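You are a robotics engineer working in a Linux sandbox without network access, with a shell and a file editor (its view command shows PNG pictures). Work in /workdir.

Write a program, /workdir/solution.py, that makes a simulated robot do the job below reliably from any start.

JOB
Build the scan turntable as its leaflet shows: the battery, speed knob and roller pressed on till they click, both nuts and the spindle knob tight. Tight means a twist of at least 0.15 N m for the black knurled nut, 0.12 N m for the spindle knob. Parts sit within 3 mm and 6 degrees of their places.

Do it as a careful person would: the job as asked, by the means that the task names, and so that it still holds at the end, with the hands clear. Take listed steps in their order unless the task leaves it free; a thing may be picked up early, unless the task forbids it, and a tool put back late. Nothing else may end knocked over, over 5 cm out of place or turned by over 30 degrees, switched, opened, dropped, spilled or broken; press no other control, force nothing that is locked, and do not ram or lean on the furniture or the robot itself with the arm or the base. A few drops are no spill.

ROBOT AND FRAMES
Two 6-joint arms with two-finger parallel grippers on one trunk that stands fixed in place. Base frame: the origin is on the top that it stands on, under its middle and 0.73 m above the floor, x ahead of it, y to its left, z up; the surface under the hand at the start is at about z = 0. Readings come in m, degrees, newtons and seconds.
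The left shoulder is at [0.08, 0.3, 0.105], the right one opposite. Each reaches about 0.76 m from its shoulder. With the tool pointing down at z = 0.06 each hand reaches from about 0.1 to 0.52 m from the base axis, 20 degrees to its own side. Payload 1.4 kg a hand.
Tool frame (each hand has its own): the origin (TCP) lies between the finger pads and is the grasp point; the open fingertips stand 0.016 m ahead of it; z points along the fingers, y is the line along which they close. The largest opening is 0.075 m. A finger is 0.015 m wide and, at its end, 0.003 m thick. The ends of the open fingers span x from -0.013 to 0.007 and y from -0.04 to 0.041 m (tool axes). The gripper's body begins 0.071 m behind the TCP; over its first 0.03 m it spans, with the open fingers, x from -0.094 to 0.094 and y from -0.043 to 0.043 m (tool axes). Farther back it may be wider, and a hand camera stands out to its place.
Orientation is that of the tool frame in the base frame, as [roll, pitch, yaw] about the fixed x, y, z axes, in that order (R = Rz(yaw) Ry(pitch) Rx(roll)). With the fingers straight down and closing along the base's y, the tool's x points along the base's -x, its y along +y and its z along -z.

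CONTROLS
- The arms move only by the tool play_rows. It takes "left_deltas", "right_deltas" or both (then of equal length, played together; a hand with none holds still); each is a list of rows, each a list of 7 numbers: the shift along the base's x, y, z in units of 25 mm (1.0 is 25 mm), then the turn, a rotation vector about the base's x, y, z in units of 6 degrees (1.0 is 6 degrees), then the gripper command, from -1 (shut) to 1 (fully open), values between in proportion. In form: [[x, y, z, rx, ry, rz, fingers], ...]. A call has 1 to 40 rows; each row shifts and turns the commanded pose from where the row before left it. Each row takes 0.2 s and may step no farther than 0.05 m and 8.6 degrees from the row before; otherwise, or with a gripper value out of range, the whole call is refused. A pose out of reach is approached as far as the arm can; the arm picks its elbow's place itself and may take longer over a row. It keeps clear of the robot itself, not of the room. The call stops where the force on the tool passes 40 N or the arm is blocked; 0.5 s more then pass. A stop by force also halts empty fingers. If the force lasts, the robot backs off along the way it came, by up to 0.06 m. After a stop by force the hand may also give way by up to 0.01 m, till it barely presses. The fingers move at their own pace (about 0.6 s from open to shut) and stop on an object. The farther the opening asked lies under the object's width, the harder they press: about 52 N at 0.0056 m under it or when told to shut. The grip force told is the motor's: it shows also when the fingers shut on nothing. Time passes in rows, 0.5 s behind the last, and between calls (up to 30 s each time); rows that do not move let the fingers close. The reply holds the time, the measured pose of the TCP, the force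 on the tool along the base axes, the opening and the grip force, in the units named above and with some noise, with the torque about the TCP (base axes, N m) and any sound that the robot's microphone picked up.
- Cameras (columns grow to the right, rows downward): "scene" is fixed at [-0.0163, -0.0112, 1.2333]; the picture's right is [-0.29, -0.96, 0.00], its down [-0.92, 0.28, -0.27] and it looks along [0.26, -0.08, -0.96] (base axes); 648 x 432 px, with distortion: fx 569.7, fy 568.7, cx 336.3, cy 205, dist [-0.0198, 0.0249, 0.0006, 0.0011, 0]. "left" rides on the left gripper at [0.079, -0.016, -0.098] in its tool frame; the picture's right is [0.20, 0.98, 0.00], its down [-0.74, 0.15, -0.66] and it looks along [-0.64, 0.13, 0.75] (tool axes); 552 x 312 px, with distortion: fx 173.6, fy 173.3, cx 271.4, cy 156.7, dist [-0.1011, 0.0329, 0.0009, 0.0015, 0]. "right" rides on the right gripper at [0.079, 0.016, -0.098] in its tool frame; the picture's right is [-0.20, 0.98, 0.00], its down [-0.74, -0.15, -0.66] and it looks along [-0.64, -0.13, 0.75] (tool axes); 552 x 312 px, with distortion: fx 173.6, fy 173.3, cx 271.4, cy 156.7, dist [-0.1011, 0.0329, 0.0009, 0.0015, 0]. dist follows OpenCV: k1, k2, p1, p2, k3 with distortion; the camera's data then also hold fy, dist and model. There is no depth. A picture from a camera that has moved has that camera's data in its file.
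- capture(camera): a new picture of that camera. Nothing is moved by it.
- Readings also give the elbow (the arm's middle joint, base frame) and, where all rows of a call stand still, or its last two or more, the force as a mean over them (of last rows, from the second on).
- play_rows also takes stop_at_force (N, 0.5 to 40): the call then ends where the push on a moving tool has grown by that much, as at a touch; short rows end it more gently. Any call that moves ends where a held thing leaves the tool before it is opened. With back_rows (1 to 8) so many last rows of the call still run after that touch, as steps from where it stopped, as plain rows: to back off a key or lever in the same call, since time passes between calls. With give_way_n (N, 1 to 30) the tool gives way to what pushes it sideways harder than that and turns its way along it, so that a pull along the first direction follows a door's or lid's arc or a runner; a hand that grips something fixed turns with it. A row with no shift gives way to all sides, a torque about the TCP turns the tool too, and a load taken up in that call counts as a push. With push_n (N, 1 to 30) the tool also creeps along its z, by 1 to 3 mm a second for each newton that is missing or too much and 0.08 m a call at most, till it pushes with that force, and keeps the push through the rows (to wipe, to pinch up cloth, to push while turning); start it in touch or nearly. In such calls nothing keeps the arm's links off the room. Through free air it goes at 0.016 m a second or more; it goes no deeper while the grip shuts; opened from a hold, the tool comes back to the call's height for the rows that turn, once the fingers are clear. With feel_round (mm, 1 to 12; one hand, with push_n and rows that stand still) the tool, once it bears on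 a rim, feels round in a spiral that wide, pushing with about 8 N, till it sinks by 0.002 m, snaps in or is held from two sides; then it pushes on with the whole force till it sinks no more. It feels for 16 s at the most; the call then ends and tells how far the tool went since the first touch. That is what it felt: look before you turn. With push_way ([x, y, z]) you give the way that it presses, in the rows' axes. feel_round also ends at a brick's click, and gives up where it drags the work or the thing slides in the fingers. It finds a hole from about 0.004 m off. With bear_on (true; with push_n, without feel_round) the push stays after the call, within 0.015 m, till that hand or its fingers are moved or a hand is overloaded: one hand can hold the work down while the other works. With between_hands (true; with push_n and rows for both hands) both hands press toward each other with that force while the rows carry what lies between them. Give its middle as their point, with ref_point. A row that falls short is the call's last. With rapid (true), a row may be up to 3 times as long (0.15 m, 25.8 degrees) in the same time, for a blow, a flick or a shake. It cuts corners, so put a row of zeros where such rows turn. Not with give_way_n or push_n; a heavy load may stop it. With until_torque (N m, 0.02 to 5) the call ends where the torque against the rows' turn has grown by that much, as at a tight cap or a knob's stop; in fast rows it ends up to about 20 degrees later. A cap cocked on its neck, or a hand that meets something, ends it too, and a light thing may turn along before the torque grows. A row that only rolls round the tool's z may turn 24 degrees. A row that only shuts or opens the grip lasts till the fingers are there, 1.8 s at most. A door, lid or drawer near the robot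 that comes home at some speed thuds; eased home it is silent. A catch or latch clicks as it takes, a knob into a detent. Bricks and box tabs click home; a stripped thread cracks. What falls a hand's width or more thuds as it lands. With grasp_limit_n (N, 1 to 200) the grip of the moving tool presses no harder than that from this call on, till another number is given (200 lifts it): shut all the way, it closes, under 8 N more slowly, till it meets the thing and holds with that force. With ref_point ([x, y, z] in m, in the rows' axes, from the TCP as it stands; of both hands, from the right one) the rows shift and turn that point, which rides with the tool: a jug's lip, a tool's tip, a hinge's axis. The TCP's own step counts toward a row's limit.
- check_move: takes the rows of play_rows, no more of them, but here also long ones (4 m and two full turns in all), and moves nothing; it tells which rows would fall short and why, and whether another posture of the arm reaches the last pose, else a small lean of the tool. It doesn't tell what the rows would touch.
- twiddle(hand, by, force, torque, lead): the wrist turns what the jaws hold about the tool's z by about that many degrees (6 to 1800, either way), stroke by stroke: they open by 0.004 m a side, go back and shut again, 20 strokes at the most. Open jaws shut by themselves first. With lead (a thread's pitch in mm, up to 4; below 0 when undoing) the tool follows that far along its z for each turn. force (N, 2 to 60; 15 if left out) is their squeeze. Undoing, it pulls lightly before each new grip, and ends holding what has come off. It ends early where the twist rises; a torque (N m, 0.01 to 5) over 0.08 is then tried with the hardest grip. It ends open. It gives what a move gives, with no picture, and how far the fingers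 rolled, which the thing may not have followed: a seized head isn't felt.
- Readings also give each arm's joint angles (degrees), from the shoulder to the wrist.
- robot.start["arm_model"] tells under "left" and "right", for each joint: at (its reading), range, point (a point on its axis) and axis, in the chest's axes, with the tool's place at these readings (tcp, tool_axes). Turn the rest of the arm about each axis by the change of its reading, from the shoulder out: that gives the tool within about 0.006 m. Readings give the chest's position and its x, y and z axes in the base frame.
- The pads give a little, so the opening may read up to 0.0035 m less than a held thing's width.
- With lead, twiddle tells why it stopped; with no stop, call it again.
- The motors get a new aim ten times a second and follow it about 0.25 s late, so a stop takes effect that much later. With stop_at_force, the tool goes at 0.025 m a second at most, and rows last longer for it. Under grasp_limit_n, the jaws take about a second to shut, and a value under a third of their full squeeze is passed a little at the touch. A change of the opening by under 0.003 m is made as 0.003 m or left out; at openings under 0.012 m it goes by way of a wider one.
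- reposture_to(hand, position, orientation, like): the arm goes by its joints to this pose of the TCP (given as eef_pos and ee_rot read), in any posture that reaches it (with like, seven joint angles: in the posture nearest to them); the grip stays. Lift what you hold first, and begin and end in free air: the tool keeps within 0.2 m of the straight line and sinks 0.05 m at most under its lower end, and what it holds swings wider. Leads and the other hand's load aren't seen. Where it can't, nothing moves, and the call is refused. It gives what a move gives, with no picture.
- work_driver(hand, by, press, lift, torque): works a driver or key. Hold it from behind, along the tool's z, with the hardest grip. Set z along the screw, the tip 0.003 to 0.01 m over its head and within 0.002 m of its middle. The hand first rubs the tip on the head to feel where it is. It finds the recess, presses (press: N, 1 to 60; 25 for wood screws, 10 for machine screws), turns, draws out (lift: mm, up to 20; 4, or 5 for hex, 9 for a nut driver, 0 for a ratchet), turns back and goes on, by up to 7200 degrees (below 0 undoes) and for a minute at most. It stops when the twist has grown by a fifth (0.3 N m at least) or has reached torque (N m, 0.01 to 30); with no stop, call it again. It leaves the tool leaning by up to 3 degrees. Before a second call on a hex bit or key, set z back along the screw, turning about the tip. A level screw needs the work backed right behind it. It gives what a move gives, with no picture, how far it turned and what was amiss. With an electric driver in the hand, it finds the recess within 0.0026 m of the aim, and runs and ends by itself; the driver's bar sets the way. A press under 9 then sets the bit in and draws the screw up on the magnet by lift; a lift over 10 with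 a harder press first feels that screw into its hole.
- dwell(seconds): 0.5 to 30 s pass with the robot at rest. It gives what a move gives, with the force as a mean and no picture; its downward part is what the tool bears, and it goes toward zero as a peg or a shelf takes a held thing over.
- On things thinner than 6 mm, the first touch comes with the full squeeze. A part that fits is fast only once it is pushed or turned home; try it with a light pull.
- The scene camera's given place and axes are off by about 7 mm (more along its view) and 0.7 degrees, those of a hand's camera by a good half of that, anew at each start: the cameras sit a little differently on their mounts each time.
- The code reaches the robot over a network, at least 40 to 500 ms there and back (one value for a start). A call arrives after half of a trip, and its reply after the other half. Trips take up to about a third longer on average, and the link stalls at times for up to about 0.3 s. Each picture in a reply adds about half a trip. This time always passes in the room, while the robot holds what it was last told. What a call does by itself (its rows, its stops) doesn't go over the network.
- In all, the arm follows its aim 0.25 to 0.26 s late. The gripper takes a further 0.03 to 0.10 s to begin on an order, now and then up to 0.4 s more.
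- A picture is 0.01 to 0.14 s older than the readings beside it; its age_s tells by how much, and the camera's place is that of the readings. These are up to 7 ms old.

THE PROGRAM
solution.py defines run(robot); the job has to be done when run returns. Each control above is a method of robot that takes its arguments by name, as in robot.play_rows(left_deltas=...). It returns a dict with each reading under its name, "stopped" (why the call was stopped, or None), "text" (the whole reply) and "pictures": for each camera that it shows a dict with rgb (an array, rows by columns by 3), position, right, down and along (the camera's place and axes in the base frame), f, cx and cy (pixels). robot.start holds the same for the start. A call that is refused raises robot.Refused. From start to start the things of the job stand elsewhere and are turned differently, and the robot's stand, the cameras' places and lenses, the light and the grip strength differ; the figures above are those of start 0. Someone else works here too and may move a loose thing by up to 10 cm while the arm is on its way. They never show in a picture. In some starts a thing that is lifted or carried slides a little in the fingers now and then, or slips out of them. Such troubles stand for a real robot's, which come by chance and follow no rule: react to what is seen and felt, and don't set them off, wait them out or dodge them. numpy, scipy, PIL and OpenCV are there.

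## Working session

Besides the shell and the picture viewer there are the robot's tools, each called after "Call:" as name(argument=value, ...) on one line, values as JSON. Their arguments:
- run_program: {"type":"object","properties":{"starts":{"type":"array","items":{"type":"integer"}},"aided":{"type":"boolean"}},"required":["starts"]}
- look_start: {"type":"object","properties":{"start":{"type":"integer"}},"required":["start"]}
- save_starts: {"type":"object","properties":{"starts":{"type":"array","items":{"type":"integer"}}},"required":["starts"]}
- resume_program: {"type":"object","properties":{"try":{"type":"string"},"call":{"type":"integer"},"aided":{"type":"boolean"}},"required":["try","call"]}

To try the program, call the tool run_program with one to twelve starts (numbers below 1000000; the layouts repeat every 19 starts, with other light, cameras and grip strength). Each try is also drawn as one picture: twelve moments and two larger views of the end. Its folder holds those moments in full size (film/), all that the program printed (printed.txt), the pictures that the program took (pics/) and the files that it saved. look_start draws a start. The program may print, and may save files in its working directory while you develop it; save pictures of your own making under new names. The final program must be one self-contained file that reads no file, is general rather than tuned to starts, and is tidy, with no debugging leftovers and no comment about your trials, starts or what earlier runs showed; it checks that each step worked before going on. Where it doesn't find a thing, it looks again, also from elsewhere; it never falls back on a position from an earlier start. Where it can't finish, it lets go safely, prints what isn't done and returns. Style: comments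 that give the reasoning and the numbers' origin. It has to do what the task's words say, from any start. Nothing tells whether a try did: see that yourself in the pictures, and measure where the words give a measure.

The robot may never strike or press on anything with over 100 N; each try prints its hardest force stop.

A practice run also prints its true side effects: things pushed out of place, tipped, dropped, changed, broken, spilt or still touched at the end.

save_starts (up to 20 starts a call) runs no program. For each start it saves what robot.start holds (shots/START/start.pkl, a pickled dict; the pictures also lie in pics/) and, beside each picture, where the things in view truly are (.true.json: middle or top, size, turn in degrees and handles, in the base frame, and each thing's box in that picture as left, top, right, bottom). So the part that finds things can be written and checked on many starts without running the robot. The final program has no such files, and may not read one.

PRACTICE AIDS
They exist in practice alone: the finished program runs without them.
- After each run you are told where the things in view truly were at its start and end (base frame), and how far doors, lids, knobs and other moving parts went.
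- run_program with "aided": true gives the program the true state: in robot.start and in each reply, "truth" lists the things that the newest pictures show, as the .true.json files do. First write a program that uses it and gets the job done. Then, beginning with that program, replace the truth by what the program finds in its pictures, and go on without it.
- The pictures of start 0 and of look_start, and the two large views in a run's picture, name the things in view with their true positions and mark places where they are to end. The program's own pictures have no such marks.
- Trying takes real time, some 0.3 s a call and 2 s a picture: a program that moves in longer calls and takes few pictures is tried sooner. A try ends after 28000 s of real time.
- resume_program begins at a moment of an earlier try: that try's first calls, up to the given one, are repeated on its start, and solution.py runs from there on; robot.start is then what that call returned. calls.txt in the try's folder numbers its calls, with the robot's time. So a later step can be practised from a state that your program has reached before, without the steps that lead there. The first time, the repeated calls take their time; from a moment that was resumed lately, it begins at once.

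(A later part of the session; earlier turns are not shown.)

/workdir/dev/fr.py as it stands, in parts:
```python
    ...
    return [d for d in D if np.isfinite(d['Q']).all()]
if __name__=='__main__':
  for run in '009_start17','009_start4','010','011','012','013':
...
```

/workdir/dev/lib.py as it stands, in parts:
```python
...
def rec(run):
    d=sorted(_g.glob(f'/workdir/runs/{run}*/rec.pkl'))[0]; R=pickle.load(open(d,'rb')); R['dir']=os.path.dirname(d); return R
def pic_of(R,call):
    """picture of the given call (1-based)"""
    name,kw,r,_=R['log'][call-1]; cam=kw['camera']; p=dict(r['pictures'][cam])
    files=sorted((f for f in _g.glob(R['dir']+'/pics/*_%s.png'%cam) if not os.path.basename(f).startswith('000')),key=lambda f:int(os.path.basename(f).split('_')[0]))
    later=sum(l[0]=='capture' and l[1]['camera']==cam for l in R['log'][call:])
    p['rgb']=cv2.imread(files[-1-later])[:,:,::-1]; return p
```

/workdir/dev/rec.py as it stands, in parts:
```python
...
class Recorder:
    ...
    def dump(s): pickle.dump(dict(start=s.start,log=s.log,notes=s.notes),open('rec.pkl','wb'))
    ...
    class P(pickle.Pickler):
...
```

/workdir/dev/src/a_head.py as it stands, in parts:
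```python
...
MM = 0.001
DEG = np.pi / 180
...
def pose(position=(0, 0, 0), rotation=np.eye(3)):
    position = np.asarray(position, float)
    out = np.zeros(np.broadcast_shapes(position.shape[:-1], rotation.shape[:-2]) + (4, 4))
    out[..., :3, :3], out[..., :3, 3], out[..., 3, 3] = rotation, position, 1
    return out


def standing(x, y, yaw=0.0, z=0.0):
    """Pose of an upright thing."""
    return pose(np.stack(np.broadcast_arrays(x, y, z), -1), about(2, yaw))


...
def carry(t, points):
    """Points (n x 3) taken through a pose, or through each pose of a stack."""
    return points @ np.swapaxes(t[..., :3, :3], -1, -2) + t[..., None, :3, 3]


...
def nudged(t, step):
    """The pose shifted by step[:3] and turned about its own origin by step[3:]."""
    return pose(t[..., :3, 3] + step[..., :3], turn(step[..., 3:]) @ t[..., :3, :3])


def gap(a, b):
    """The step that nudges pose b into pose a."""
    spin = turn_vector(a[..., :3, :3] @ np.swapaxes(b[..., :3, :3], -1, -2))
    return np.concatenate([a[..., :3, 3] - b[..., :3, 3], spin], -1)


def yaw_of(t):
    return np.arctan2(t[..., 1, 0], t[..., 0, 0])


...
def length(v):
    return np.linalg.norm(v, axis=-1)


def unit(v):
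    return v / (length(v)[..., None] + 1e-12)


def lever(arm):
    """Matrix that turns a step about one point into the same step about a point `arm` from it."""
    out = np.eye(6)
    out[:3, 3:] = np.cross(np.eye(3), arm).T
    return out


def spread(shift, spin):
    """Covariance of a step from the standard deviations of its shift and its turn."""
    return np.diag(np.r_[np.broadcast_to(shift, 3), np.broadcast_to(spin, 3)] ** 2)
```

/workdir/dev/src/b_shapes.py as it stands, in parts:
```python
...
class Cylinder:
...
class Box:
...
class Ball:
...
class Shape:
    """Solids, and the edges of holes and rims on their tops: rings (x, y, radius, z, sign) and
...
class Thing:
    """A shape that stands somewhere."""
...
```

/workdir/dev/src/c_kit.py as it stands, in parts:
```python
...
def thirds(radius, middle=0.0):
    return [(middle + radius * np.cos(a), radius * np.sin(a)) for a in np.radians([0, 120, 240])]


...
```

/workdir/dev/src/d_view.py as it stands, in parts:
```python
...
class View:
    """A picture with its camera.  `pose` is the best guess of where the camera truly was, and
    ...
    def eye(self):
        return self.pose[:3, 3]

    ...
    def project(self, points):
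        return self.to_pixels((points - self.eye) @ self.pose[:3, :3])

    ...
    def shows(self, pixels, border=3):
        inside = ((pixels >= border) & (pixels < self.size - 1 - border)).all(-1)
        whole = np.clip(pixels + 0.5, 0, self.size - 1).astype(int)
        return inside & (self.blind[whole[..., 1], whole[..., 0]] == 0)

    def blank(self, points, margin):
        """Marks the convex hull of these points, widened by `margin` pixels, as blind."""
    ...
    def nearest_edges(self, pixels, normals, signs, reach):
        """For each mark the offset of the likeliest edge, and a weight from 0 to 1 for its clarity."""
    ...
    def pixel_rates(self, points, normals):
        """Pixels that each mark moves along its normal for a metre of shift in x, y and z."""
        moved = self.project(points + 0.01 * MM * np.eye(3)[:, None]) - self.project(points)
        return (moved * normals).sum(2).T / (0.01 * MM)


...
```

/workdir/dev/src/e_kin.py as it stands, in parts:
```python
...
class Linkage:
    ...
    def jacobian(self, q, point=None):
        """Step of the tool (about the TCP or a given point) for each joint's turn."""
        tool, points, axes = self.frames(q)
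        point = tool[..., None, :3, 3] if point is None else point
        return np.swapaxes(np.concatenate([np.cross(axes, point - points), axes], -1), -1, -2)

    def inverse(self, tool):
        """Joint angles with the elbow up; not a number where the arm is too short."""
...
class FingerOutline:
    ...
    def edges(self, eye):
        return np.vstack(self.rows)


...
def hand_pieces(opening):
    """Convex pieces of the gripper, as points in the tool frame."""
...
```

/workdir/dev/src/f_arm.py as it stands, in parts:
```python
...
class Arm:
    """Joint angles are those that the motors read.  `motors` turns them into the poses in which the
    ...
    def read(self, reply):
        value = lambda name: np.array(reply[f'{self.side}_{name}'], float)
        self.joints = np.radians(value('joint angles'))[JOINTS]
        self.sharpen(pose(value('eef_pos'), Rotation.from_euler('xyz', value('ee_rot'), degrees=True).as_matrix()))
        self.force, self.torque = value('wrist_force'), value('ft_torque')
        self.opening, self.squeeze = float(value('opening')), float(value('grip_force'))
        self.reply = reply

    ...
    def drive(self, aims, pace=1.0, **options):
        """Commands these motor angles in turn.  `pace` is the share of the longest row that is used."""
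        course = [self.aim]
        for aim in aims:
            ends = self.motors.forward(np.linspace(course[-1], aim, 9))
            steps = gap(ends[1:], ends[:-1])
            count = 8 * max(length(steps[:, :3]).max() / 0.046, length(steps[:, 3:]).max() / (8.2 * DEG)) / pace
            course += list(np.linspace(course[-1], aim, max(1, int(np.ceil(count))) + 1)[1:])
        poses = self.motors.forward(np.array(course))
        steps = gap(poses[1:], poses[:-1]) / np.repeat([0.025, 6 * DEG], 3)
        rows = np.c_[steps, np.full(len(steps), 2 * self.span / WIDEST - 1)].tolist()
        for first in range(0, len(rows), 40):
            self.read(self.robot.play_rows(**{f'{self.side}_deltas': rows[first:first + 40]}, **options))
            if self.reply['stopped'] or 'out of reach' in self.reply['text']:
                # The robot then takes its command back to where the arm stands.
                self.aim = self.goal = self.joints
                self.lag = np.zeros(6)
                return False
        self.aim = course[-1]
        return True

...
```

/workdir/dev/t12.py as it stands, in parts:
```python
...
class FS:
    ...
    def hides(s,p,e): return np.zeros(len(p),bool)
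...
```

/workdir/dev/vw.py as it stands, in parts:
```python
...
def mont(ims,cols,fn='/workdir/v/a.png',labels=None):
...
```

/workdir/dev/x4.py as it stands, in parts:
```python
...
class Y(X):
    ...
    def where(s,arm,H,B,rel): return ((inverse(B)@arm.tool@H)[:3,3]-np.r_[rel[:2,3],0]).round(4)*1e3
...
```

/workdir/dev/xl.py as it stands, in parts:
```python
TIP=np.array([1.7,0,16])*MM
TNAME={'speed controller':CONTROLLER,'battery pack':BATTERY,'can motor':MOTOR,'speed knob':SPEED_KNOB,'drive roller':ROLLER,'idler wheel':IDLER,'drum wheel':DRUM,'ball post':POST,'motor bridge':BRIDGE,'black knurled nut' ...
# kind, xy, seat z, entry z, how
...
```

```bash
cd /workdir/dev; cat > refit.py <<'EOF'
"""joint fit of the kit's sizes to hand pictures of the (partly) built turntable"""
from lib import *
P0=dict(pl_lo=(4,2),pl_hi=(14,1),fx=(-88.4,1),fy=(37.8,1),px=(-88.6,1),py=(-34.7,1),mx=(-29.5,1),ax=(1.3,1),sx=(52,1),sy=(43,1),pr=(48.2,1),
 mr_o=(17.3,1),mr_i=(13,1),mr_z=(25,2),pin_r=(2.2,.5),pin_z=(21,2),pin_x=(14,1),rr_o=(13.2,1),rr_i=(9,1),rr_z=(25,2),st_r1=(6,.5),st_z1=(58,1),st_r2=(2.5,.5),st_z2=(76.5,2),
 ax_r1=(6.4,.5),ax_z1=(44,1),ax_r2=(3.5,.5),ax_z2=(61,2),sp_r1=(8.9,.5),sp_z1=(44,1),sp_r2=(4.8,.5),sp_z2=(87,2),sp_r3=(2.4,.5),sp_z3=(97,1),
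 fo_a=(61.3,1),fo_b=(39.7,1),fi_a=(52,1),fi_b=(30.2,1),f_z=(19,2),
 c_a=(46,.5),c_b=(36,.5),c_lo=(0,.5),c_h=(16,1),c_r1=(5.6,1),c_z1=(19,2),c_r2=(3,.5),c_z2=(31,.7),b_a=(52,.5),b_b=(30,.5),b_h=(20,.5),
 m_r=(13,.5),m_z1=(11.5,2),m_z2=(24,2),m_z3=(28,2),m_r2=(2,.5),m_z4=(39,.7),k_r=(10,.5),k_lo=(0,.5),k_h=(15,.5),r_r=(8,.5),r_lo=(0,.5),r_h=(13,.5),
 i_r=(22,.5),i_lo=(0,.5),i_h=(12,.5),i_r1=(17,1),i_r2=(3.8,.5),d_r=(28,.5),d_lo=(0,.5),d_z=(12,1),d_r1=(16,.5),d_h=(22,.5),d_r2=(5.1,.5),
 p_r=(9,.5),p_lo=(0,.5),p_z=(45,2),p_br=(6.7,.5),p_bz=(45,1),g_a=(26,.5),g_b=(110,.5),g_lo=(0,.5),g_h=(10,.5),g_r=(3.3,.5),n_r=(11,.5),n_lo=(0,.5),n_h=(16,.5),n_r1=(3,.5),
 t_r=(64,.5),t_lo=(0,.5),t_z=(6,1),t_r1=(15,.5),t_h=(22,.5),t_br=(7.6,.7),t_bz=(15,1.5),t_r2=(5.2,.5),t_bi=(4,.5),t_bR=(48,.7),s_r=(16,.5),s_lo=(0,.5),s_h=(16,.5),
 e_r=(3.8,.5),e_z=(10,2),e_r1=(6.4,.7),e_z1=(30.5,2),e_br=(8,.5),e_bz=(36.5,.7))
class NS:
    def __init__(s,d): s.__dict__.update(d)
def pin(at,lo,*steps):
    lows=[lo]+[t for _,t in steps]; return [Cylinder(r,l,t,'metal',at=at) for (r,t),l in zip(steps,lows)]
def make(name,d):
    p=NS(d)
    if name=='base':
        T=p.pl_hi; R=thirds(p.pr,p.sx)
        return Shape([Box((250,140),p.pl_lo,T,'dark',sign=1),Cylinder(p.mr_o,T,p.mr_z,'metal',at=(p.mx,0),sign=-1)]+[Cylinder(p.pin_r,T,p.pin_z,'yellow',at=(p.px+x,p.py),sign=-1) for x in(-p.pin_x,p.pin_x)]
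          +[Cylinder(p.rr_o,T,p.rr_z,'metal',at=at,sign=-1) for at in R]+[c for y in(-p.sy,p.sy) for c in pin((p.mx,y),T,(p.st_r1,p.st_z1),(p.st_r2,p.st_z2))]
          +pin((p.ax,0),T,(p.ax_r1,p.ax_z1),(p.ax_r2,p.ax_z2))+pin((p.sx,0),T,(p.sp_r1,p.sp_z1),(p.sp_r2,p.sp_z2),(p.sp_r3,p.sp_z3)),
          rings=[(p.mx,0,p.mr_i,p.mr_z,1)]+[(*at,p.rr_i,p.rr_z,1) for at in R],frames=[(p.fx,p.fy,p.fo_a,p.fo_b,p.f_z,-1),(p.fx,p.fy,p.fi_a,p.fi_b,p.f_z,1)],pitch=3)
    C=lambda r,a,b,**k:Cylinder(r,a,b,'x',**k)
    return {'speed controller':lambda:Shape([Box((p.c_a,p.c_b),p.c_lo,p.c_h,'x'),C(p.c_r1,p.c_h,p.c_z1),C(p.c_r2,p.c_z1,p.c_z2)]),
     'battery':lambda:Shape([Box((p.b_a,p.b_b),0,p.b_h,'x')]),
     'motor':lambda:Shape([C(p.m_r,0,p.m_z1),C(p.m_r,p.m_z1,p.m_z2),C(p.m_r,p.m_z2,p.m_z3),C(p.m_r2,p.m_z3,p.m_z4)]),
     'speed knob':lambda:Shape([C(p.k_r,p.k_lo,p.k_h)]),'roller':lambda:Shape([C(p.r_r,p.r_lo,p.r_h)]),
     'idler':lambda:Shape([C(p.i_r,p.i_lo,p.i_h)],rings=[(0,0,p.i_r1,p.i_h,-1),(0,0,p.i_r2,p.i_h,1)]),
     'drum':lambda:Shape([C(p.d_r,p.d_lo,p.d_z),C(p.d_r1,p.d_z,p.d_h)],rings=[(0,0,p.d_r2,p.d_h,1)]),
     'ball post':lambda:Shape([C(p.p_r,p.p_lo,p.p_z),Ball(p.p_br,p.p_bz,'x')]),
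     'bridge':lambda:Shape([Box((p.g_a,p.g_b),p.g_lo,p.g_h,'x')],rings=[(0,y,p.g_r,p.g_h,1) for y in(-p.sy,p.sy)]),
     'nut':lambda:Shape([C(p.n_r,p.n_lo,p.n_h)],rings=[(0,0,p.n_r1,p.n_h,1)]),
     'platter':lambda:Shape([C(p.t_r,p.t_lo,p.t_z),C(p.t_r1,p.t_z,p.t_h)]+[C(p.t_br,p.t_z,p.t_bz,at=at) for at in thirds(p.t_bR)],rings=[(0,0,p.t_r2,p.t_h,1)]+[(*at,p.t_bi,p.t_bz,1) for at in thirds(p.t_bR)]),
     'spindle knob':lambda:Shape([C(p.s_r,p.s_lo,p.s_h)]),
     'marker peg':lambda:Shape([C(p.e_r,0,p.e_z),C(p.e_r1,p.e_z,p.e_z1),Ball(p.e_br,p.e_bz,'x')])}[name]()
def seat(name,approx,d):
    """exact place in the base's frame, from an approximate one"""
    p=NS(d)
    if name=='base': return np.eye(4)
    if approx[2,3]<0.005 or name=='marker peg': return approx
    opts={'speed controller':[(p.px,p.py,14)],'battery':[(p.fx,p.fy,14)],'motor':[(p.mx,0,14)],'speed knob':[(p.px,p.py,35)],'roller':[(p.mx,0,44)],'idler':[(p.ax,0,44)],'drum':[(p.sx,0,44)],
      'ball post':[(*a,14) for a in thirds(p.pr,p.sx)],'bridge':[(p.mx,0,58)],'nut':[(p.mx,y,68) for y in(-p.sy,p.sy)],'platter':[(p.sx,0,66)],'spindle knob':[(p.sx,0,88)]}[name]
    o=min(np.array(opts)*MM,key=lambda o:length(o-approx[:3,3])); return pose(o,approx[:3,:3])
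def all_rows(shape,eye): return np.vstack(shape.marks+[e for s in shape.solids for e in s.edges(eye,shape.pitch)])
def refit(items,d=None,iters=4):
    """items: dict(view (pose in the base's frame), things=[(name,approx)], hidden=[Thing])"""
    d=dict(d or {k:v[0] for k,v in P0.items()}); keys=list(d); names={n for I in items for n,_ in I['things']}; sig=np.array([P0[k][1] for k in keys])
    for it in range(iters):
        S={n:make(n,d) for n in names}; alt={}; eye0=np.array([.1,.07,.2])
        for n in names:
            r0=all_rows(S[n],eye0); alt[n]=[]
            for j,k in enumerate(keys):
                d2={**d,k:d[k]+1e-4}; s2=make(n,d2); r=all_rows(s2,eye0)
                if r.shape==r0.shape and (np.abs(r-r0).max()>1e-10 or k in('px','py','fx','fy','mx','ax','sx','sy','pr')): alt[n].append((j,s2,d2))
        H=np.diag(1/sig**2); g=np.array([(P0[k][0]-d[k]) for k in keys])/sig**2; res={n:[] for n in names}
        for I in items:
            v=I['view']; th=[Thing(S[n],seat(n,a,d)) for n,a in I['things']]; I.setdefault('cam0',v.pose); AA=[];BB=[];OO=[];WW=[]; NN=[]
            for (n,a),t in zip(I['things'],th):
                pl=t.pose; eye=carry(inverse(pl),v.eye[None])[0]; rows=all_rows(t.shape,eye); P=carry(pl,rows[:,:3]); px=v.project(P); ok=v.shows(px)
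                if ok.sum()<10 or length(eye)>0.3: continue
                for o in th+I['hidden']:
                    b=inverse(o.pose); ok[ok]=~o.shape.hides(carry(b,P[ok]),carry(b,v.eye[None])[0])
                if ok.sum()<10: continue
                al=unit(v.project(P[ok]+1e-4*rows[ok,3:6]@pl[:3,:3].T)-px[ok]); nn=al[:,::-1]*[-1,1]; off,cl=v.nearest_edges(px[ok],nn,rows[ok,6],3 if it==0 else 2); R=v.pixel_rates(P[ok],nn); B=np.zeros((ok.sum(),len(keys)))
                for j,s2,d2 in alt[n]:
                    r2=all_rows(s2,eye)
                    if r2.shape==rows.shape: B[:,j]=((carry(seat(n,a,d2),r2[ok,:3])-P[ok])*R).sum(1)/1e-4
                AA.append(-np.c_[R,np.cross(P[ok]-v.eye,R)]); BB.append(B); OO.append(off); WW.append(cl*np.where(rows[ok,6]==0,.6,1)/(0.35**2*4)); NN+=[n]*len(off)
            if not AA: continue
            A,B,off,w0=np.vstack(AA),np.vstack(BB),np.concatenate(OO),np.concatenate(WW); pr=np.linalg.inv(spread(2*MM,.5*DEG)); st=np.zeros(6)
            for sc in 2,1,.6,.5:
                w=w0/(1+((off-A@st)/sc)**2); M=A.T@(w[:,None]*A)+pr; ga=A.T@(w*off)-pr@gap(v.pose,I['cam0']); st=np.linalg.solve(M,ga)
            AB=A.T@(w[:,None]*B); H+=B.T@(w[:,None]*B)-AB.T@np.linalg.solve(M,AB); g+=B.T@(w*off)-AB.T@st; v.pose=nudged(v.pose,st)
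            for n in set(NN): m=np.array(NN)==n; res[n].append(np.mean(np.abs(off-A@st)[m]<0.5))
        x=np.linalg.solve(H,g)
        for k,y in zip(keys,x): d[k]+=float(np.clip(1.4*y,-1.2,1.2))
        print(it,{n[:7]:round(float(np.mean(r)),2) for n,r in res.items() if r},flush=True)
    sd=np.sqrt(np.diag(np.linalg.inv(H))); print(' '.join('%s=%.1f'%(k,d[k]) for k,s,s0 in zip(keys,sd,sig) if s<0.6*s0)); return d
EOF
cat > t26.py <<'EOF'
from refit import *
KN={k.name:k for k in list(globals().values()) if isinstance(k,Kind)}
items=[]
for run in '014_start3','014_start17':
    R=rec(run); c=[n for n in R['notes'] if n['tag']=='calibrated'][0]; x,y,w=c['values'][-3:]*[.01,.01,2*DEG]; B=standing(c['guess'][0,3]+x,c['guess'][1,3]+y,yaw_of(c['guess'])+w); mounted=[]; k=0
    for n in R['notes']:
        if n['tag']!='view' or n['what'] not in('base','mounted'): continue
        if n['what']=='mounted': mounted=mounted+[(n['kind'],inverse(B)@n['pose'])]; hid=[]; Bv=B
        else:
            k+=1
            if k%2: continue
            Bv=n['pose']; hid=[Thing(KN[n['others'][-1][0]],inverse(Bv)@n['others'][-1][1])]
        v=View(pic_of(R,n['call'])); v.pose=n['cam']
        for piece in hand_pieces(n['w']): v.blank(carry(n['tool'],piece),3)
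        v.pose=inverse(Bv)@v.pose; items.append(dict(view=v,things=[('base',np.eye(4))]+mounted,hidden=hid))
print(len(items)); d=refit(items,iters=6); pickle.dump(d,open('dims1.pkl','wb'))
EOF
time python t26.py
```

```text
64
0 {'battery': 0.46, 'motor': 0.3, 'speed c': 0.32, 'roller': 0.38, 'ball po': 0.31, 'drum': 0.53, 'idler': 0.43, 'speed k': 0.38, 'bridge': 0.43, 'base': 0.49}
1 {'battery': 0.5, 'motor': 0.39, 'speed c': 0.45, 'roller': 0.45, 'ball po': 0.37, 'drum': 0.7, 'idler': 0.56, 'speed k': 0.53, 'bridge': 0.55, 'base': 0.56}
2 {'battery': 0.51, 'motor': 0.46, 'speed c': 0.51, 'roller': 0.52, 'ball po': 0.4, 'drum': 0.73, 'idler': 0.59, 'speed k': 0.62, 'bridge': 0.56, 'base': 0.57}
3 {'battery': 0.52, 'motor': 0.58, 'speed c': 0.53, 'roller': 0.56, 'ball po': 0.42, 'drum': 0.74, 'idler': 0.6, 'speed k': 0.63, 'bridge': 0.61, 'base': 0.58}
4 {'battery': 0.52, 'motor': 0.51, 'speed c': 0.53, 'roller': 0.57, 'ball po': 0.43, 'drum': 0.73, 'idler': 0.61, 'speed k': 0.63, 'bridge': 0.61, 'base': 0.58}
5 {'battery': 0.51, 'motor': 0.51, 'speed c': 0.53, 'roller': 0.57, 'ball po': 0.44, 'drum': 0.73, 'idler': 0.61, 'speed k': 0.62, 'bridge': 0.62, 'base': 0.59}
pl_lo=2.5 pl_hi=13.3 fx=-88.6 fy=38.1 px=-88.9 py=-34.4 mx=-29.6 ax=1.2 sx=52.0 sy=43.2 pr=48.3 mr_o=17.3 mr_i=14.1 mr_z=25.2 rr_o=13.3 rr_i=9.3 rr_z=25.1 st_r1=6.4 st_z1=58.0 st_r2=2.7 st_z2=76.8 ax_r1=6.7 ax_z1=43.4 ax_r2=3.9 ax_z2=61.3 sp_r1=9.1 sp_z1=43.6 sp_r2=5.0 sp_z2=87.6 sp_r3=2.4 sp_z3=97.2 fo_a=61.2 fo_b=39.5 fi_a=53.4 fi_b=31.9 f_z=18.7 c_a=45.7 c_b=35.6 c_lo=0.6 c_h=17.5 c_r1=5.7 c_z1=20.4 c_r2=2.8 c_z2=30.3 b_a=51.6 b_b=30.0 b_h=19.2 m_r=13.3 m_z1=10.5 m_z2=27.0 m_z3=27.1 m_r2=2.1 m_z4=38.1 k_r=9.8 k_lo=0.5 k_h=14.5 r_r=8.0 r_lo=0.1 r_h=12.0 i_r=22.3 i_lo=0.9 i_h=11.8 i_r1=17.3 i_r2=5.1 d_r=28.2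 d_lo=1.1 d_z=12.1 d_r1=16.1 d_h=22.2 d_r2=5.6 p_r=9.0 p_z=44.2 p_br=5.6 p_bz=46.5 g_a=25.8 g_b=110.5 g_h=10.2 g_r=4.2
real	0m59.514s
user	0m59.093s
sys	0m0.234s
```

```bash
cd /workdir/dev; cat > t27.py <<'EOF'
from refit import *
R=rec('014_start17'); ims=[]
for kind,idx in (('speed controller',0),('motor',0),('roller',0),('ball post',1),('bridge',0),('idler',0)):
    n=[n for n in R['notes'] if n['tag']=='view' and n['what']=='held' and n['kind']==kind][idx*3]
    v=View(pic_of(R,n['call'])); v.pose=n['cam']; c=v.project(n['pose'][:3,3][None]+[0,0,-0.004])[0].astype(int)
    ims.append(cv2.resize(gam(v.rgb.astype(np.uint8),.6)[max(c[1]-55,0):c[1]+55,c[0]-60:c[0]+60],None,fx=4,fy=4,interpolation=cv2.INTER_CUBIC)[::-1,::-1])
mont(ims,3)
EOF
python t27.py
```

```text
(no output)
```

View /workdir/v/a.png

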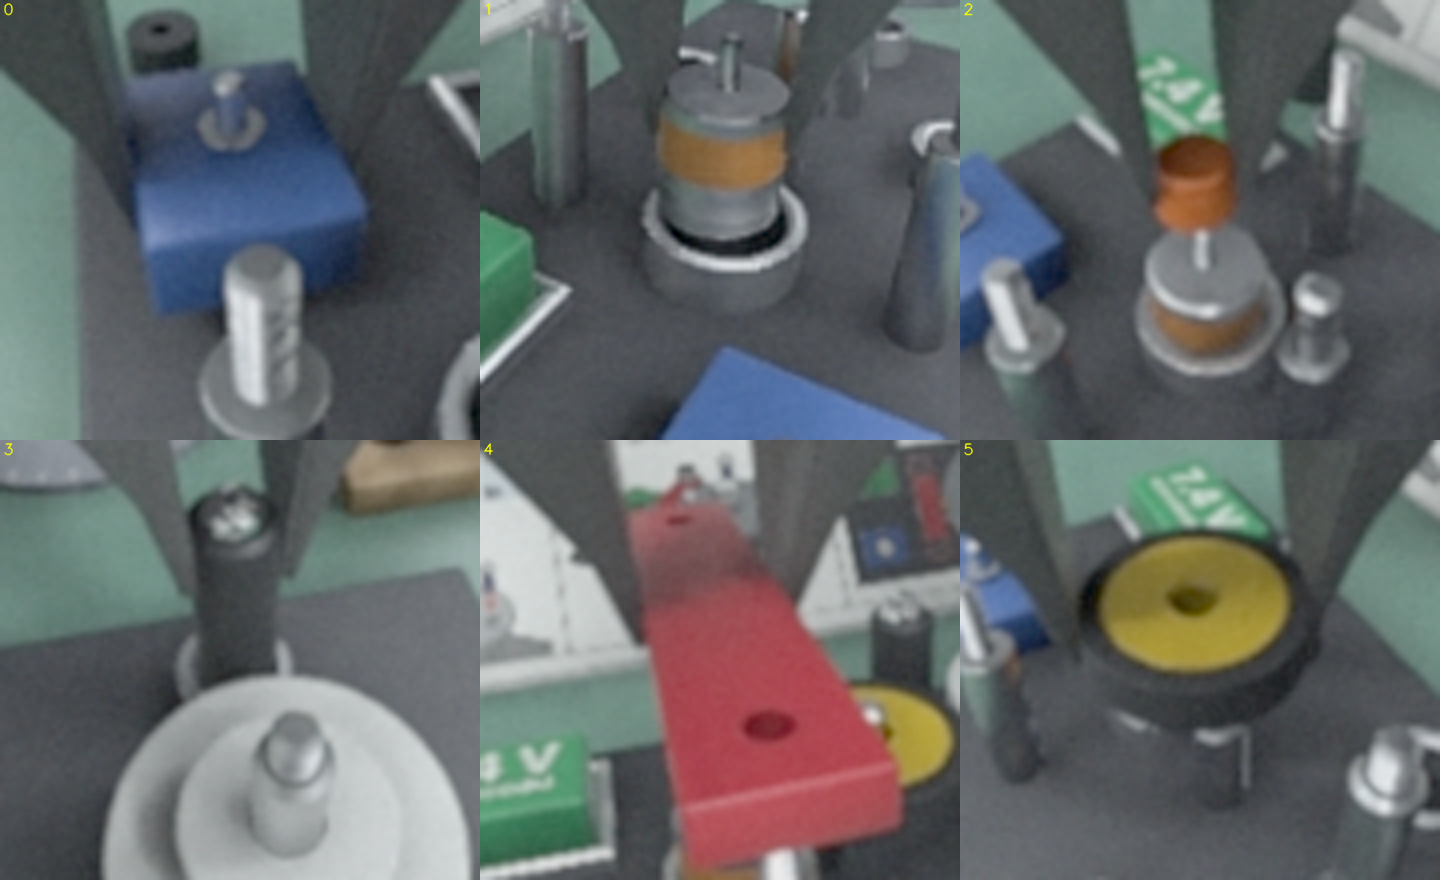

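```bash
cd /workdir/dev; python - <<'EOF'
from lib import *
for run in '013_start3','014_start3','014_start17':
    R=rec(run); print(run,[(i+1,l[2]['heard']) for i,l in enumerate(R['log']) if isinstance(l[2],dict) and l[2].get('heard')])
EOF
for r in 013_start3 014_start3 014_start17; do echo == $r; grep -E "^\[[0-9]+ [0-9]+\] [a-z]|sink|TRUE" ../runs/$r/printed.txt | cut -c1-230 | sed 's/ base \[.*//' ; done | grep -A4 -E "==|roller (left|right)|drum (left|right)|post (left|right)" | grep -v "^--" | cut -c1-200| head -70
```

```text
013_start3 [(88, 'snap'), (207, 'snap')]
014_start3 [(119, 'snap'), (248, 'snap')]
014_start17 [(126, 'snap')]
== 013_start3
[37 85]
[37 85] speed controller right cost 1.8 90 0 12
[37 85] route lacks 4
[43 94] route lacks 17
[52 104]  sink 20.5/6/5 20.5/9/7 [-1.1  1.4] [0.6 1.8]
[55 123]  sink 20.8/8/7 [-2.7  0.6] [0.5 0.5]
[183 302] roller right cost 1.1 0 165 12
[205 326]  sink 47.1/3/2 43.3/3/1 41.0/4/2 40.9/7/4 40.6/10/8 [-1.4  1.4] [0.8 1. ]
[218 337]  sink 39.7/19/12 38.1/27/16heard: snap 37.3/36/21 36.8/42/22 36.7/46/24 36.6/49/25 36.2/51/26 35.7/54/28 34.5/55/28 32.8/57/29 30.5/57/29 30.2/60/30 29.9/63/33 [-0.9  1. ] [-5.5 -2.7]
[225 345]  TRUE drive roller [-29.02  -0.01] [0.044, 0.057] 164.0 0
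[225 345] idler left cost 1.2 255 135 18
[273 426] drum right cost 1.3 270 225 18
[294 454]  sink 92.6/3/0 84.6/5/0 73.2/3/1 61.8/2/0 51.7/2/0 42.9/1/1 41.8/3/5 41.7/6/6 [-0.8  0.9] [ 0.3 -0.4]
[299 457] route lacks 3
[301 461]  TRUE drum wheel [52.    0.82] [0.044, 0.066] 226.0 0
== 014_start3
[37 94]
[38 94] speed controller right cost 1.7 90 0 12
[38 94] route lacks 4
[44 103] route lacks 17
[92 167]  sink 16.7/5/0 15.4/6/-0 13.6/8/4 13.3/10/6 [-0.6  1.2] [0.8 0.6]
[99 175]  TRUE speed controller [-88.83 -35.12] [0.014, 0.045] 0.0 0
[256 362] roller right cost 1.0 0 165 12
[290 398]  sink 47.3/5/3 46.9/8/6 [-0.8  0.5] [-0.7  0.1]
[300 407]  sink 39.6/10/6 38.5/19/12 37.1/26/16 36.0/31/18 35.8/35/20 35.6/38/21 35.4/41/23 35.2/44/24 35.0/47/25 34.4/49/26 [-5.   1.5] [-5.3 -4.6]
[307 415]  TRUE drive roller [-29.98  -1.05] [0.044, 0.057] 163.0 0
[308 415] idler left cost 1.3 255 120 18
[364 475] drum right cost 1.3 270 225 18
[421 554]  sink 71.5/2/1 64.1/4/2 57.1/7/3 53.9/9/4 50.7/8/4 48.9/9/5 46.9/11/5 [0.4 1.2] [ 0.  -0.2]
[426 557] route lacks 2
[428 561]  TRUE drum wheel [51.04 -0.22] [0.044, 0.066] 223.0 0
[429 561] ball post right cost 1.2 60 120 12
[435 569] route lacks 4
[460 596]  sink 19.4/6/8 [-0.1 -0.5] [-0.5 -1.6]
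[467 604]  TRUE ball post [107.14  -2.26] [0.016, 0.073] 105.0 22
[468 604] ball post right cost 1.4 15 120 12
[476 614] route lacks 4
[488 627]  sink 14.2/2/2 11.4/2/1 10.9/4/4 10.9/7/8 [-2.6 -0.4] [1.5 0.9]
[495 634]  TRUE ball post [27.59 40.99] [0.014, 0.066] 120.0 0
[495 634]  TRUE ball post [107.14  -2.26] [0.016, 0.074] 104.0 21
[496 634] ball post right cost 1.7 180 240 12
[504 642] route lacks 4
[515 654]  sink 12.4/-0/0 11.5/2/4 11.3/5/6 [-0.8  0.6] [-0.1  0.3]
[522 660]  TRUE ball post [ 27.48 -42.07] [0.014, 0.066] 240.0 0
[522 660]  TRUE ball post [27.59 40.99] [0.014, 0.066] 120.0 0
== 014_start17
[37 99]
[38 99] speed controller right cost 0.8 0 180 12
[90 176]  sink 15.9/4/1 13.8/5/2 13.6/8/5 13.4/10/6 [-0.7  0.7] [ 1.8 -0.1]
[97 186]  TRUE speed controller [-89. -34.] [0.014, 0.045] 180.0 0
[98 186] battery left cost 1.4 0 0 24
[118 211]  sink 14.3/5/3 14.0/8/4 14.0/11/5 13.7/14/6 [ 0.1 -0. ] [ 2.5 -1.9]
[205 326] roller right cost 1.1 0 150 12
[261 412]  sink 49.2/6/1stops so far: 1 48.7/9/4stops so far: 1 42.8/6/1stops so far: 1 41.7/8/4stops so far: 1 41.3/10/5stops so far: 1 [-0.1  1.9] [ 0.2 -0.8]
[270 422]  sink 39.7/19/10stops so far: 1 38.7/27/13stops so far: 1 37.1/31/17stops so far: 1 36.5/35/19stops so far: 1 36.7/38/21stops so far: 1 36.4/41/22stops so far: 1 36.0/43/22stops so far: 1 35
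[277 431]  TRUE drive roller [-29.   0.] [0.044, 0.057] 149.0 0
[278 431] idler right cost 0.8 315 210 12
[329 501] drum right cost 1.0 90 45 12
[338 517] moved drum
[338 517] drum right cost 1.0 90 45 12
[397 607]  sink 71.7/2/1stops so far: 1 62.0/2/-0stops so far: 1 51.2/1/-0stops so far: 1 46.3/3/0stops so far: 1 43.1/3/2stops so far: 1 42.5/5/5stops so far: 1 42.2/8/8stops so far: 1 [-1.   1.6] [ 
[402 611] route lacks 2
[404 615]  TRUE drum wheel [52.  0.] [0.044, 0.066] 44.0 0
[405 615] ball post right cost 1.0 60 300 6
[411 625] route lacks 4
[435 655]  sink 15.0/2/1stops so far: 1 11.6/2/1stops so far: 1 10.5/4/3stops so far: 1 10.3/7/7stops so far: 1 [-0.6  0.8] [ 1.9 -0.7]
[442 663]  TRUE ball post [100.  -1.] [0.014, 0.066] -59.0 0
[443 663] ball post right cost 1.3 30 75 6
[462 693]  sink 17.1/5/-0stops so far: 1 12.6/3/1stops so far: 1 10.5/4/0stops so far: 1 10.0/6/6stops so far: 1 [3.1 3.5] [1.6 1. ]
```

```bash
cd /workdir/dev; cat > t28.py <<'EOF'
from lib import *
class Rb:
    def __init__(s,st): s.start=st
def track(run):
    R=rec(run); arms={d:Arm(Rb(R['start']),d) for d in('left','right')}; cmd={d:a.tool for d,a in arms.items()}; out={}
    for i,(name,kw,r,_) in enumerate(R['log']):
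        if name!='play_rows' or not isinstance(r,dict): continue
        for d,a in arms.items():
            if d+'_deltas' in kw:
                for row in kw[d+'_deltas']: cmd[d]=nudged(cmd[d],np.array(row[:6])*np.repeat([.025,6*DEG],3))
                a.read(r)
                if r['stopped'] or 'out of reach' in r['text'] or 'push_n' in kw: cmd[d]=a.tool
                out[i+1]=(d,a.joints,a.motors.inverse(cmd[d]),a.tool,np.r_[a.force,a.torque],a.motors.jacobian(a.joints),r.get('heard'),cmd[d])
    return out
if __name__=='__main__':
  for run,a,b in ('013_start3',203,211),('014_start3',291,300),('014_start17',260,270),('014_start3',116,120),('014_start3',244,249):
    o=track(run); print(run); T0=None
    for i in range(a,b+1):
        if i not in o: continue
        d,q,qc,T,w,J,h,C=o[i]; T0=T if T0 is None else T0; e=gap(T,T0)
        print(i,(e[:3]*1e3).round(1),np.degrees(e[3:]).round(1),'F',w[:3].round(0),'dq',np.degrees(qc-q).round(1),'tau',(J.T@w).round(1),h or '')
EOF
python t28.py
```

```text
013_start3
203 [0. 0. 0.] [0. 0. 0.] F [-0.  0.  2.] dq [-0.2  0.3  0.4 -1.5  0.4  0.3] tau [ 0.2 -0.7 -0.5  0.  -0.1  0. ] 
204 [-0.1  0.3 -0.1] [-0. -0. -0.] F [1. 1. 4.] dq [-0.2  0.4  0.9 -2.1  0.4  0.3] tau [ 0.  -1.6 -1.4 -0.3 -0.  -0. ] 
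205 [-0.1  0.5 -0.4] [-0.  -0.1 -0. ] F [1. 1. 8.] dq [-0.3  0.5  1.4 -2.6  0.3  0.2] tau [ 0.1 -2.7 -2.3 -0.3 -0.1 -0. ] 
206 [-0.1  1.2 -1.2] [ 0.4 -0.5 -0.1] F [ 1.  0. 12.] dq [-0.3  1.3  2.3 -3.9  0.3  0.1] tau [-0.  -4.2 -3.2 -0.3 -0.  -0. ] 
207 [-0.4  1.  -2.8] [ 0.6 -0.9 -0.1] F [ 0. -1. 16.] dq [-0.3  2.3  2.9 -4.9  0.2  0.2] tau [-0.3 -5.7 -4.   0.   0.   0. ] snap
208 [-0.3  0.9 -3.5] [ 1.1 -1.4 -0.1] F [-2. -1. 21.] dq [-0.3  3.5  3.3 -5.8  0.3  0.1] tau [ 0.2 -7.1 -4.6  0.5 -0.2  0.1] 
209 [ 0.2  0.5 -4. ] [ 1.2 -1.5 -0.3] F [-2. -2. 22.] dq [-0.2  4.   3.8 -6.7  0.3  0.1] tau [ 0.1 -7.7 -5.   0.5 -0.1  0.1] 
210 [ 0.4  0.2 -4.1] [ 1.5 -1.9 -0.2] F [-3. -2. 24.] dq [-0.1  4.7  3.8 -6.9  0.3  0.2] tau [ 0.4 -8.1 -5.   0.7 -0.2  0.2] 
211 [ 0.4  0.3 -4.2] [ 1.5 -1.9 -0.2] F [-4. -2. 25.] dq [-0.1  4.9  4.2 -7.5  0.3  0.2] tau [ 0.3 -8.5 -5.2  0.8 -0.3  0.2] 
014_start3
291 [0. 0. 0.] [0. 0. 0.] F [-0.  0.  6.] dq [-0.3  1.3  1.2 -1.3  0.2 -0.4] tau [ 0.1 -2.2 -1.7 -0.2 -0.1 -0. ] 
292 [ 0.6 -0.2 -1. ] [ 0.3 -0.4 -0.1] F [-1.  0. 12.] dq [-0.2  2.1  2.2 -2.6  0.1 -0.4] tau [ 0.3 -4.3 -3.3 -0.3 -0.2  0.1] 
293 [ 0.5  0.6 -2.4] [ 0.8 -0.9 -0. ] F [-1. -1. 16.] dq [-0.3  3.1  2.4 -3.1  0.2 -0.4] tau [ 0.  -5.4 -3.8 -0.1 -0.2  0.1] 
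294 [ 0.8  0.5 -3.5] [ 1.  -1.1 -0.2] F [-4. -2. 18.] dq [-0.2  3.6  2.9 -3.9  0.2 -0.5] tau [ 0.2 -6.  -3.6  0.4 -0.3  0.1] 
295 [ 0.7  0.5 -3.7] [ 1.3 -1.4 -0.1] F [-4. -2. 20.] dq [-0.2  4.3  2.9 -4.1  0.2 -0.5] tau [ 0.3 -7.  -4.5  0.3 -0.4  0.2] 
296 [ 0.6  0.5 -3.9] [ 1.3 -1.5 -0.2] F [-4. -2. 21.] dq [-0.2  4.6  3.1 -4.5  0.2 -0.5] tau [ 0.4 -7.2 -4.8  0.1 -0.4  0.2] 
297 [ 0.6  0.  -4. ] [ 1.7 -1.9 -0.3] F [-4. -3. 23.] dq [-0.1  5.3  2.8 -4.4  0.3 -0.5] tau [ 0.2 -7.7 -4.9  0.3 -0.3  0.2] 
298 [ 0.4  0.5 -4.2] [ 1.7 -1.8 -0.2] F [-4. -4. 24.] dq [-0.2  5.5  3.3 -5.   0.4 -0.5] tau [-0.1 -8.3 -5.2  0.4 -0.3  0.1] 
299 [-0.3  1.2 -4.4] [ 1.9 -2.1 -0.3] F [-5. -5. 25.] dq [-0.3  6.   3.1 -5.1  0.3 -0.8] tau [-0.1 -8.3 -5.   0.6 -0.2  0.2] 
300 [-0.3  1.  -5. ] [ 2.  -2.1 -0.3] F [-5. -5. 26.] dq [-0.3  6.3  3.3 -5.4  0.3 -0.7] tau [-0.  -8.9 -5.4  0.6 -0.3  0.2] 
014_start17
260 [0. 0. 0.] [0. 0. 0.] F [ 0. -2.  4.] dq [-0.1  0.9  1.2 -1.1 -0.1 -0.2] tau [-0.6 -1.3 -0.8  0.   0.3 -0. ] 
261 [ 0.1  0.2 -0.4] [-0.   0.   0.1] F [ 0. -1.  5.] dq [-0.1  0.9  1.7 -1.7 -0.1 -0.1] tau [-0.3 -1.9 -1.5 -0.2  0.1 -0.1] 
262 [ 0.6 -0.5 -1.9] [ 0.2 -0.4 -0. ] F [-1. -1. 10.] dq [-0.   1.7  2.6 -3.  -0.1 -0.1] tau [-0.3 -3.7 -2.6 -0.1  0.   0. ] 
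263 [ 0.2 -0.4 -2.6] [ 0.5 -1.  -0. ] F [-2. -2. 13.] dq [-0.   2.9  2.8 -3.6 -0.1 -0.1] tau [-0.2 -4.5 -3.1 -0.1  0.   0. ] 
264 [ 0.3 -0.2 -4. ] [ 0.7 -1.4 -0.1] F [-2. -3. 17.] dq [-0.1  3.5  3.  -4.  -0.2 -0.1] tau [-0.7 -6.  -4.1 -0.1  0.2 -0. ] 
265 [ 0.5 -0.2 -4.5] [ 0.8 -1.6 -0.1] F [-4. -4. 19.] dq [-0.   3.9  3.3 -4.5 -0.2 -0.1] tau [-0.4 -6.9 -4.4  0.1  0.1  0. ] 
266 [ 0.8 -0.6 -4.3] [ 1.  -1.8 -0.1] F [-3. -3. 21.] dq [ 0.1  4.3  3.5 -4.9 -0.1 -0.1] tau [-0.4 -7.5 -5.1 -0.2  0.1  0. ] 
267 [ 0.8 -0.4 -4.5] [ 1.  -1.9 -0.2] F [-3. -3. 22.] dq [ 0.   4.6  3.8 -5.3 -0.2 -0.2] tau [-0.5 -7.9 -5.4 -0.2  0.1  0. ] 
268 [ 0.4  0.2 -4.9] [ 1.2 -2.1 -0.1] F [-6. -3. 22.] dq [-0.1  5.   3.8 -5.5 -0.1 -0.2] tau [ 0.2 -8.  -5.   0.1 -0.2  0.1] 
269 [ 0.4  0.2 -5.2] [ 1.3 -2.2 -0.1] F [-6. -3. 24.] dq [-0.   5.4  3.9 -5.8 -0.1 -0.2] tau [ 0.1 -8.5 -5.4  0.1 -0.1  0.1] 
270 [ 0.2  0.4 -5.4] [ 1.4 -2.4 -0.2] F [-7. -4. 26.] dq [-0.1  5.7  4.1 -6.2 -0.1 -0.3] tau [-0.  -9.4 -5.8  0.3 -0.1  0.1] 
014_start3
116 [0. 0. 0.] [0. 0. 0.] F [ 2. -0.  9.] dq [-0.1  1.4  2.  -2.5 -0.7 -0. ] tau [-0.6 -3.7 -2.6 -0.3  0.2 -0.1] 
117 [-0.2  0.1 -0.2] [-0.4 -0.5  0.1] F [ 1. -0. 12.] dq [-0.1  2.5  2.3 -3.3 -0.7 -0.2] tau [-0.2 -4.7 -3.  -0.1  0.2 -0. ] 
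118 [ 0.  -0.4 -1.1] [-0.6 -0.6  0.3] F [ 2.  0. 15.] dq [-0.   2.9  3.1 -4.2 -0.6 -0.3] tau [-0.7 -6.3 -4.1 -0.3  0.3 -0. ] 
119 [-0.  -0.3 -2.6] [-0.9 -0.8  0.2] F [ 1.  1. 17.] dq [ 0.   3.5  2.8 -4.3 -0.5 -0.2] tau [-0.4 -6.9 -4.2  0.2  0.  -0.1] snap
120 [ 1.1  1.2 -0.9] [-1.2 -1.   0.5] F [ 2. -2.  0.] dq [-0.2 -0.8  0.3 -0.2  0.3  0.3] tau [ 0.3  0.4 -0.2 -0.1 -0.2 -0.1] 
014_start3
244 [0. 0. 0.] [0. 0. 0.] F [-1.  2.  3.] dq [-0.5  0.9  0.4 -1.1  0.3 -0.6] tau [ 0.6 -1.2 -1.1 -0.3 -0.3  0.1] 
245 [-0.  -0.  -0.1] [ 0.1 -0.   0. ] F [-0.  0.  6.] dq [-0.5  1.1  0.7 -1.6  0.4 -0.5] tau [ 0.  -2.1 -1.6 -0.2 -0.1  0.1] 
246 [-0.1  0.1 -1. ] [ 0.3 -0.2  0. ] F [-1.  1.  9.] dq [-0.5  1.8  2.  -3.2  0.4 -0.6] tau [ 0.5 -3.4 -2.7 -0.4 -0.2  0.1] 
247 [ 0.   0.4 -3.1] [ 0.7 -0.6 -0. ] F [-2. -1. 13.] dq [-0.5  2.6  2.2 -3.7  0.3 -0.6] tau [ 0.3 -4.9 -3.4 -0.2 -0.2  0.1] 
248 [ 0.1  1.1 -4.1] [ 1.2 -0.9  0.1] F [-3. -2. 16.] dq [-0.5  3.4  2.3 -3.9  0.4 -0.6] tau [ 0.3 -5.6 -3.5  0.2 -0.2  0. ] snap
249 [ 0.2 -0.8  0.3] [ 1.4 -0.4  0. ] F [-1.  0. -2.] dq [-0.1 -0.7 -0.4 -0.4  0.3 -0.5] tau [ 0.4  0.9  0.8  0.2 -0.1  0. ] 
```

```bash
cd /workdir/dev; cat > t29.py <<'EOF'
from t28 import *
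A=[]
for run in '009_start17','009_start4','010_start17','008_start17':
    try: o=track(run)
    except Exception as e: print(run,e); continue
    for i,(d,q,qc,T,w,J,h,C) in o.items():
        if w[2]>7:
            Jt=lever(T[:3,:3]@[0.002,0,0.016])@J; A.append((np.degrees(qc-q),Jt.T@np.r_[w[:3],0,0,0],J.T@w))
            if len(A)%3==0: print(run[:3],i,'lean %.0f'%np.degrees(np.arccos(-T[2,2])),'F',w.round(1),'dq',np.degrees(qc-q).round(1),'tip',A[-1][1].round(1),'read',A[-1][2].round(1))
EOF
python t29.py | head -30
```

```text
009 41 lean 5 F [-0.4 -1.3 10.5  0.   0.  -0. ] dq [ 0.   1.5  1.4 -2.3 -0.4 -0.2] tip [-0.2 -2.2 -2.5  0.   0.3 -0.1] read [-0.2 -2.1 -2.4  0.1  0.2 -0.1]
009 44 lean 5 F [-1.7 -1.  17.2  0.  -0.  -0. ] dq [ 0.   2.5  2.5 -4.5 -0.4 -0.2] tip [-0.4 -3.4 -3.4  0.4  0.5 -0.1] read [-0.5 -3.4 -3.5  0.4  0.4 -0.1]
009 47 lean 6 F [-0.9 -0.8 14.7  0.  -0.  -0. ] dq [ 0.3  1.9  2.2 -4.5 -0.3  0. ] tip [-0.3 -2.9 -3.1  0.3  0.3 -0.1] read [-0.3 -3.  -3.1  0.3  0.3 -0. ]
009 104 lean 35 F [-2.9  0.7  8.7  0.1  0.1  0. ] dq [ 0.1  1.3  2.  -2.8  0.5  0.1] tip [-0.3 -3.3 -1.9 -0.3  0.2 -0. ] read [-0.3 -3.1 -1.8 -0.1  0.1 -0.1]
009 107 lean 35 F [-5.2  3.3 15.6  0.2  0.2  0.1] dq [ 0.1  2.5  2.6 -4.3  0.5  0.1] tip [ 0.2 -5.8 -3.2 -0.3  0.  -0. ] read [ 0.2 -5.6 -2.9 -0.  -0.1 -0. ]
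009 132 lean 14 F [-0.1 -0.2  8.3  0.1  0.1  0. ] dq [ 0.1  0.6  1.8 -2.2 -0.3  0.1] tip [-0.1 -2.5 -2.2 -0.3  0.1 -0. ] read [-0.1 -2.3 -2.  -0.1  0.1 -0. ]
009 135 lean 14 F [-1.1  1.  11.3  0.1  0.1  0. ] dq [ 0.1  1.1  2.5 -3.3 -0.3  0.2] tip [-0.1 -3.2 -2.4  0.1  0.1  0. ] read [-0.1 -3.1 -2.3  0.2  0.2  0. ]
009 138 lean 14 F [-0.7  0.6 18.6  0.2  0.2  0. ] dq [ 0.   2.4  3.2 -5.  -0.3  0. ] tip [-0.1 -5.4 -4.5 -0.3  0.2 -0.1] read [-0.  -5.2 -4.3 -0.1  0.2 -0. ]
009 166 lean 23 F [0.5 0.1 7.3 0.1 0.1 0. ] dq [ 0.2  1.   2.1 -2.7  0.5  0.3] tip [ 0.1 -2.8 -2.2 -0.4  0.1  0. ] read [ 0.2 -2.7 -2.  -0.3 -0.  -0. ]
009 169 lean 23 F [-0.3  0.6 13.3  0.2  0.1 -0. ] dq [ 0.2  1.9  3.  -4.2  0.3  0.3] tip [ 0.1 -5.  -3.5 -0.4  0.2  0. ] read [ 0.1 -4.8 -3.3 -0.2  0.1 -0. ]
010 65 lean 16 F [ 0.9  2.   7.3  0.   0.1 -0. ] dq [-0.2  0.8  1.2 -1.6 -0.4 -0.2] tip [ 0.4 -3.  -2.7 -0.7 -0.1 -0.1] read [ 0.4 -2.9 -2.6 -0.7 -0.2 -0. ]
010 68 lean 16 F [ 0.1  1.9 10.3 -0.2  0.1  0. ] dq [-0.2  1.3  2.3 -2.9 -0.3 -0.1] tip [ 0.6 -4.1 -3.3 -0.7 -0.2 -0.1] read [ 0.6 -3.8 -3.  -0.4 -0.1 -0. ]
010 113 lean 26 F [ 1.4  0.2  8.4 -0.1  0.1 -0. ] dq [-0.   1.7  1.4 -3.3  0.2 -0.4] tip [-0.6 -4.3 -2.7 -0.6 -0.  -0.1] read [-0.5 -4.3 -2.7 -0.6 -0.2 -0. ]
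```

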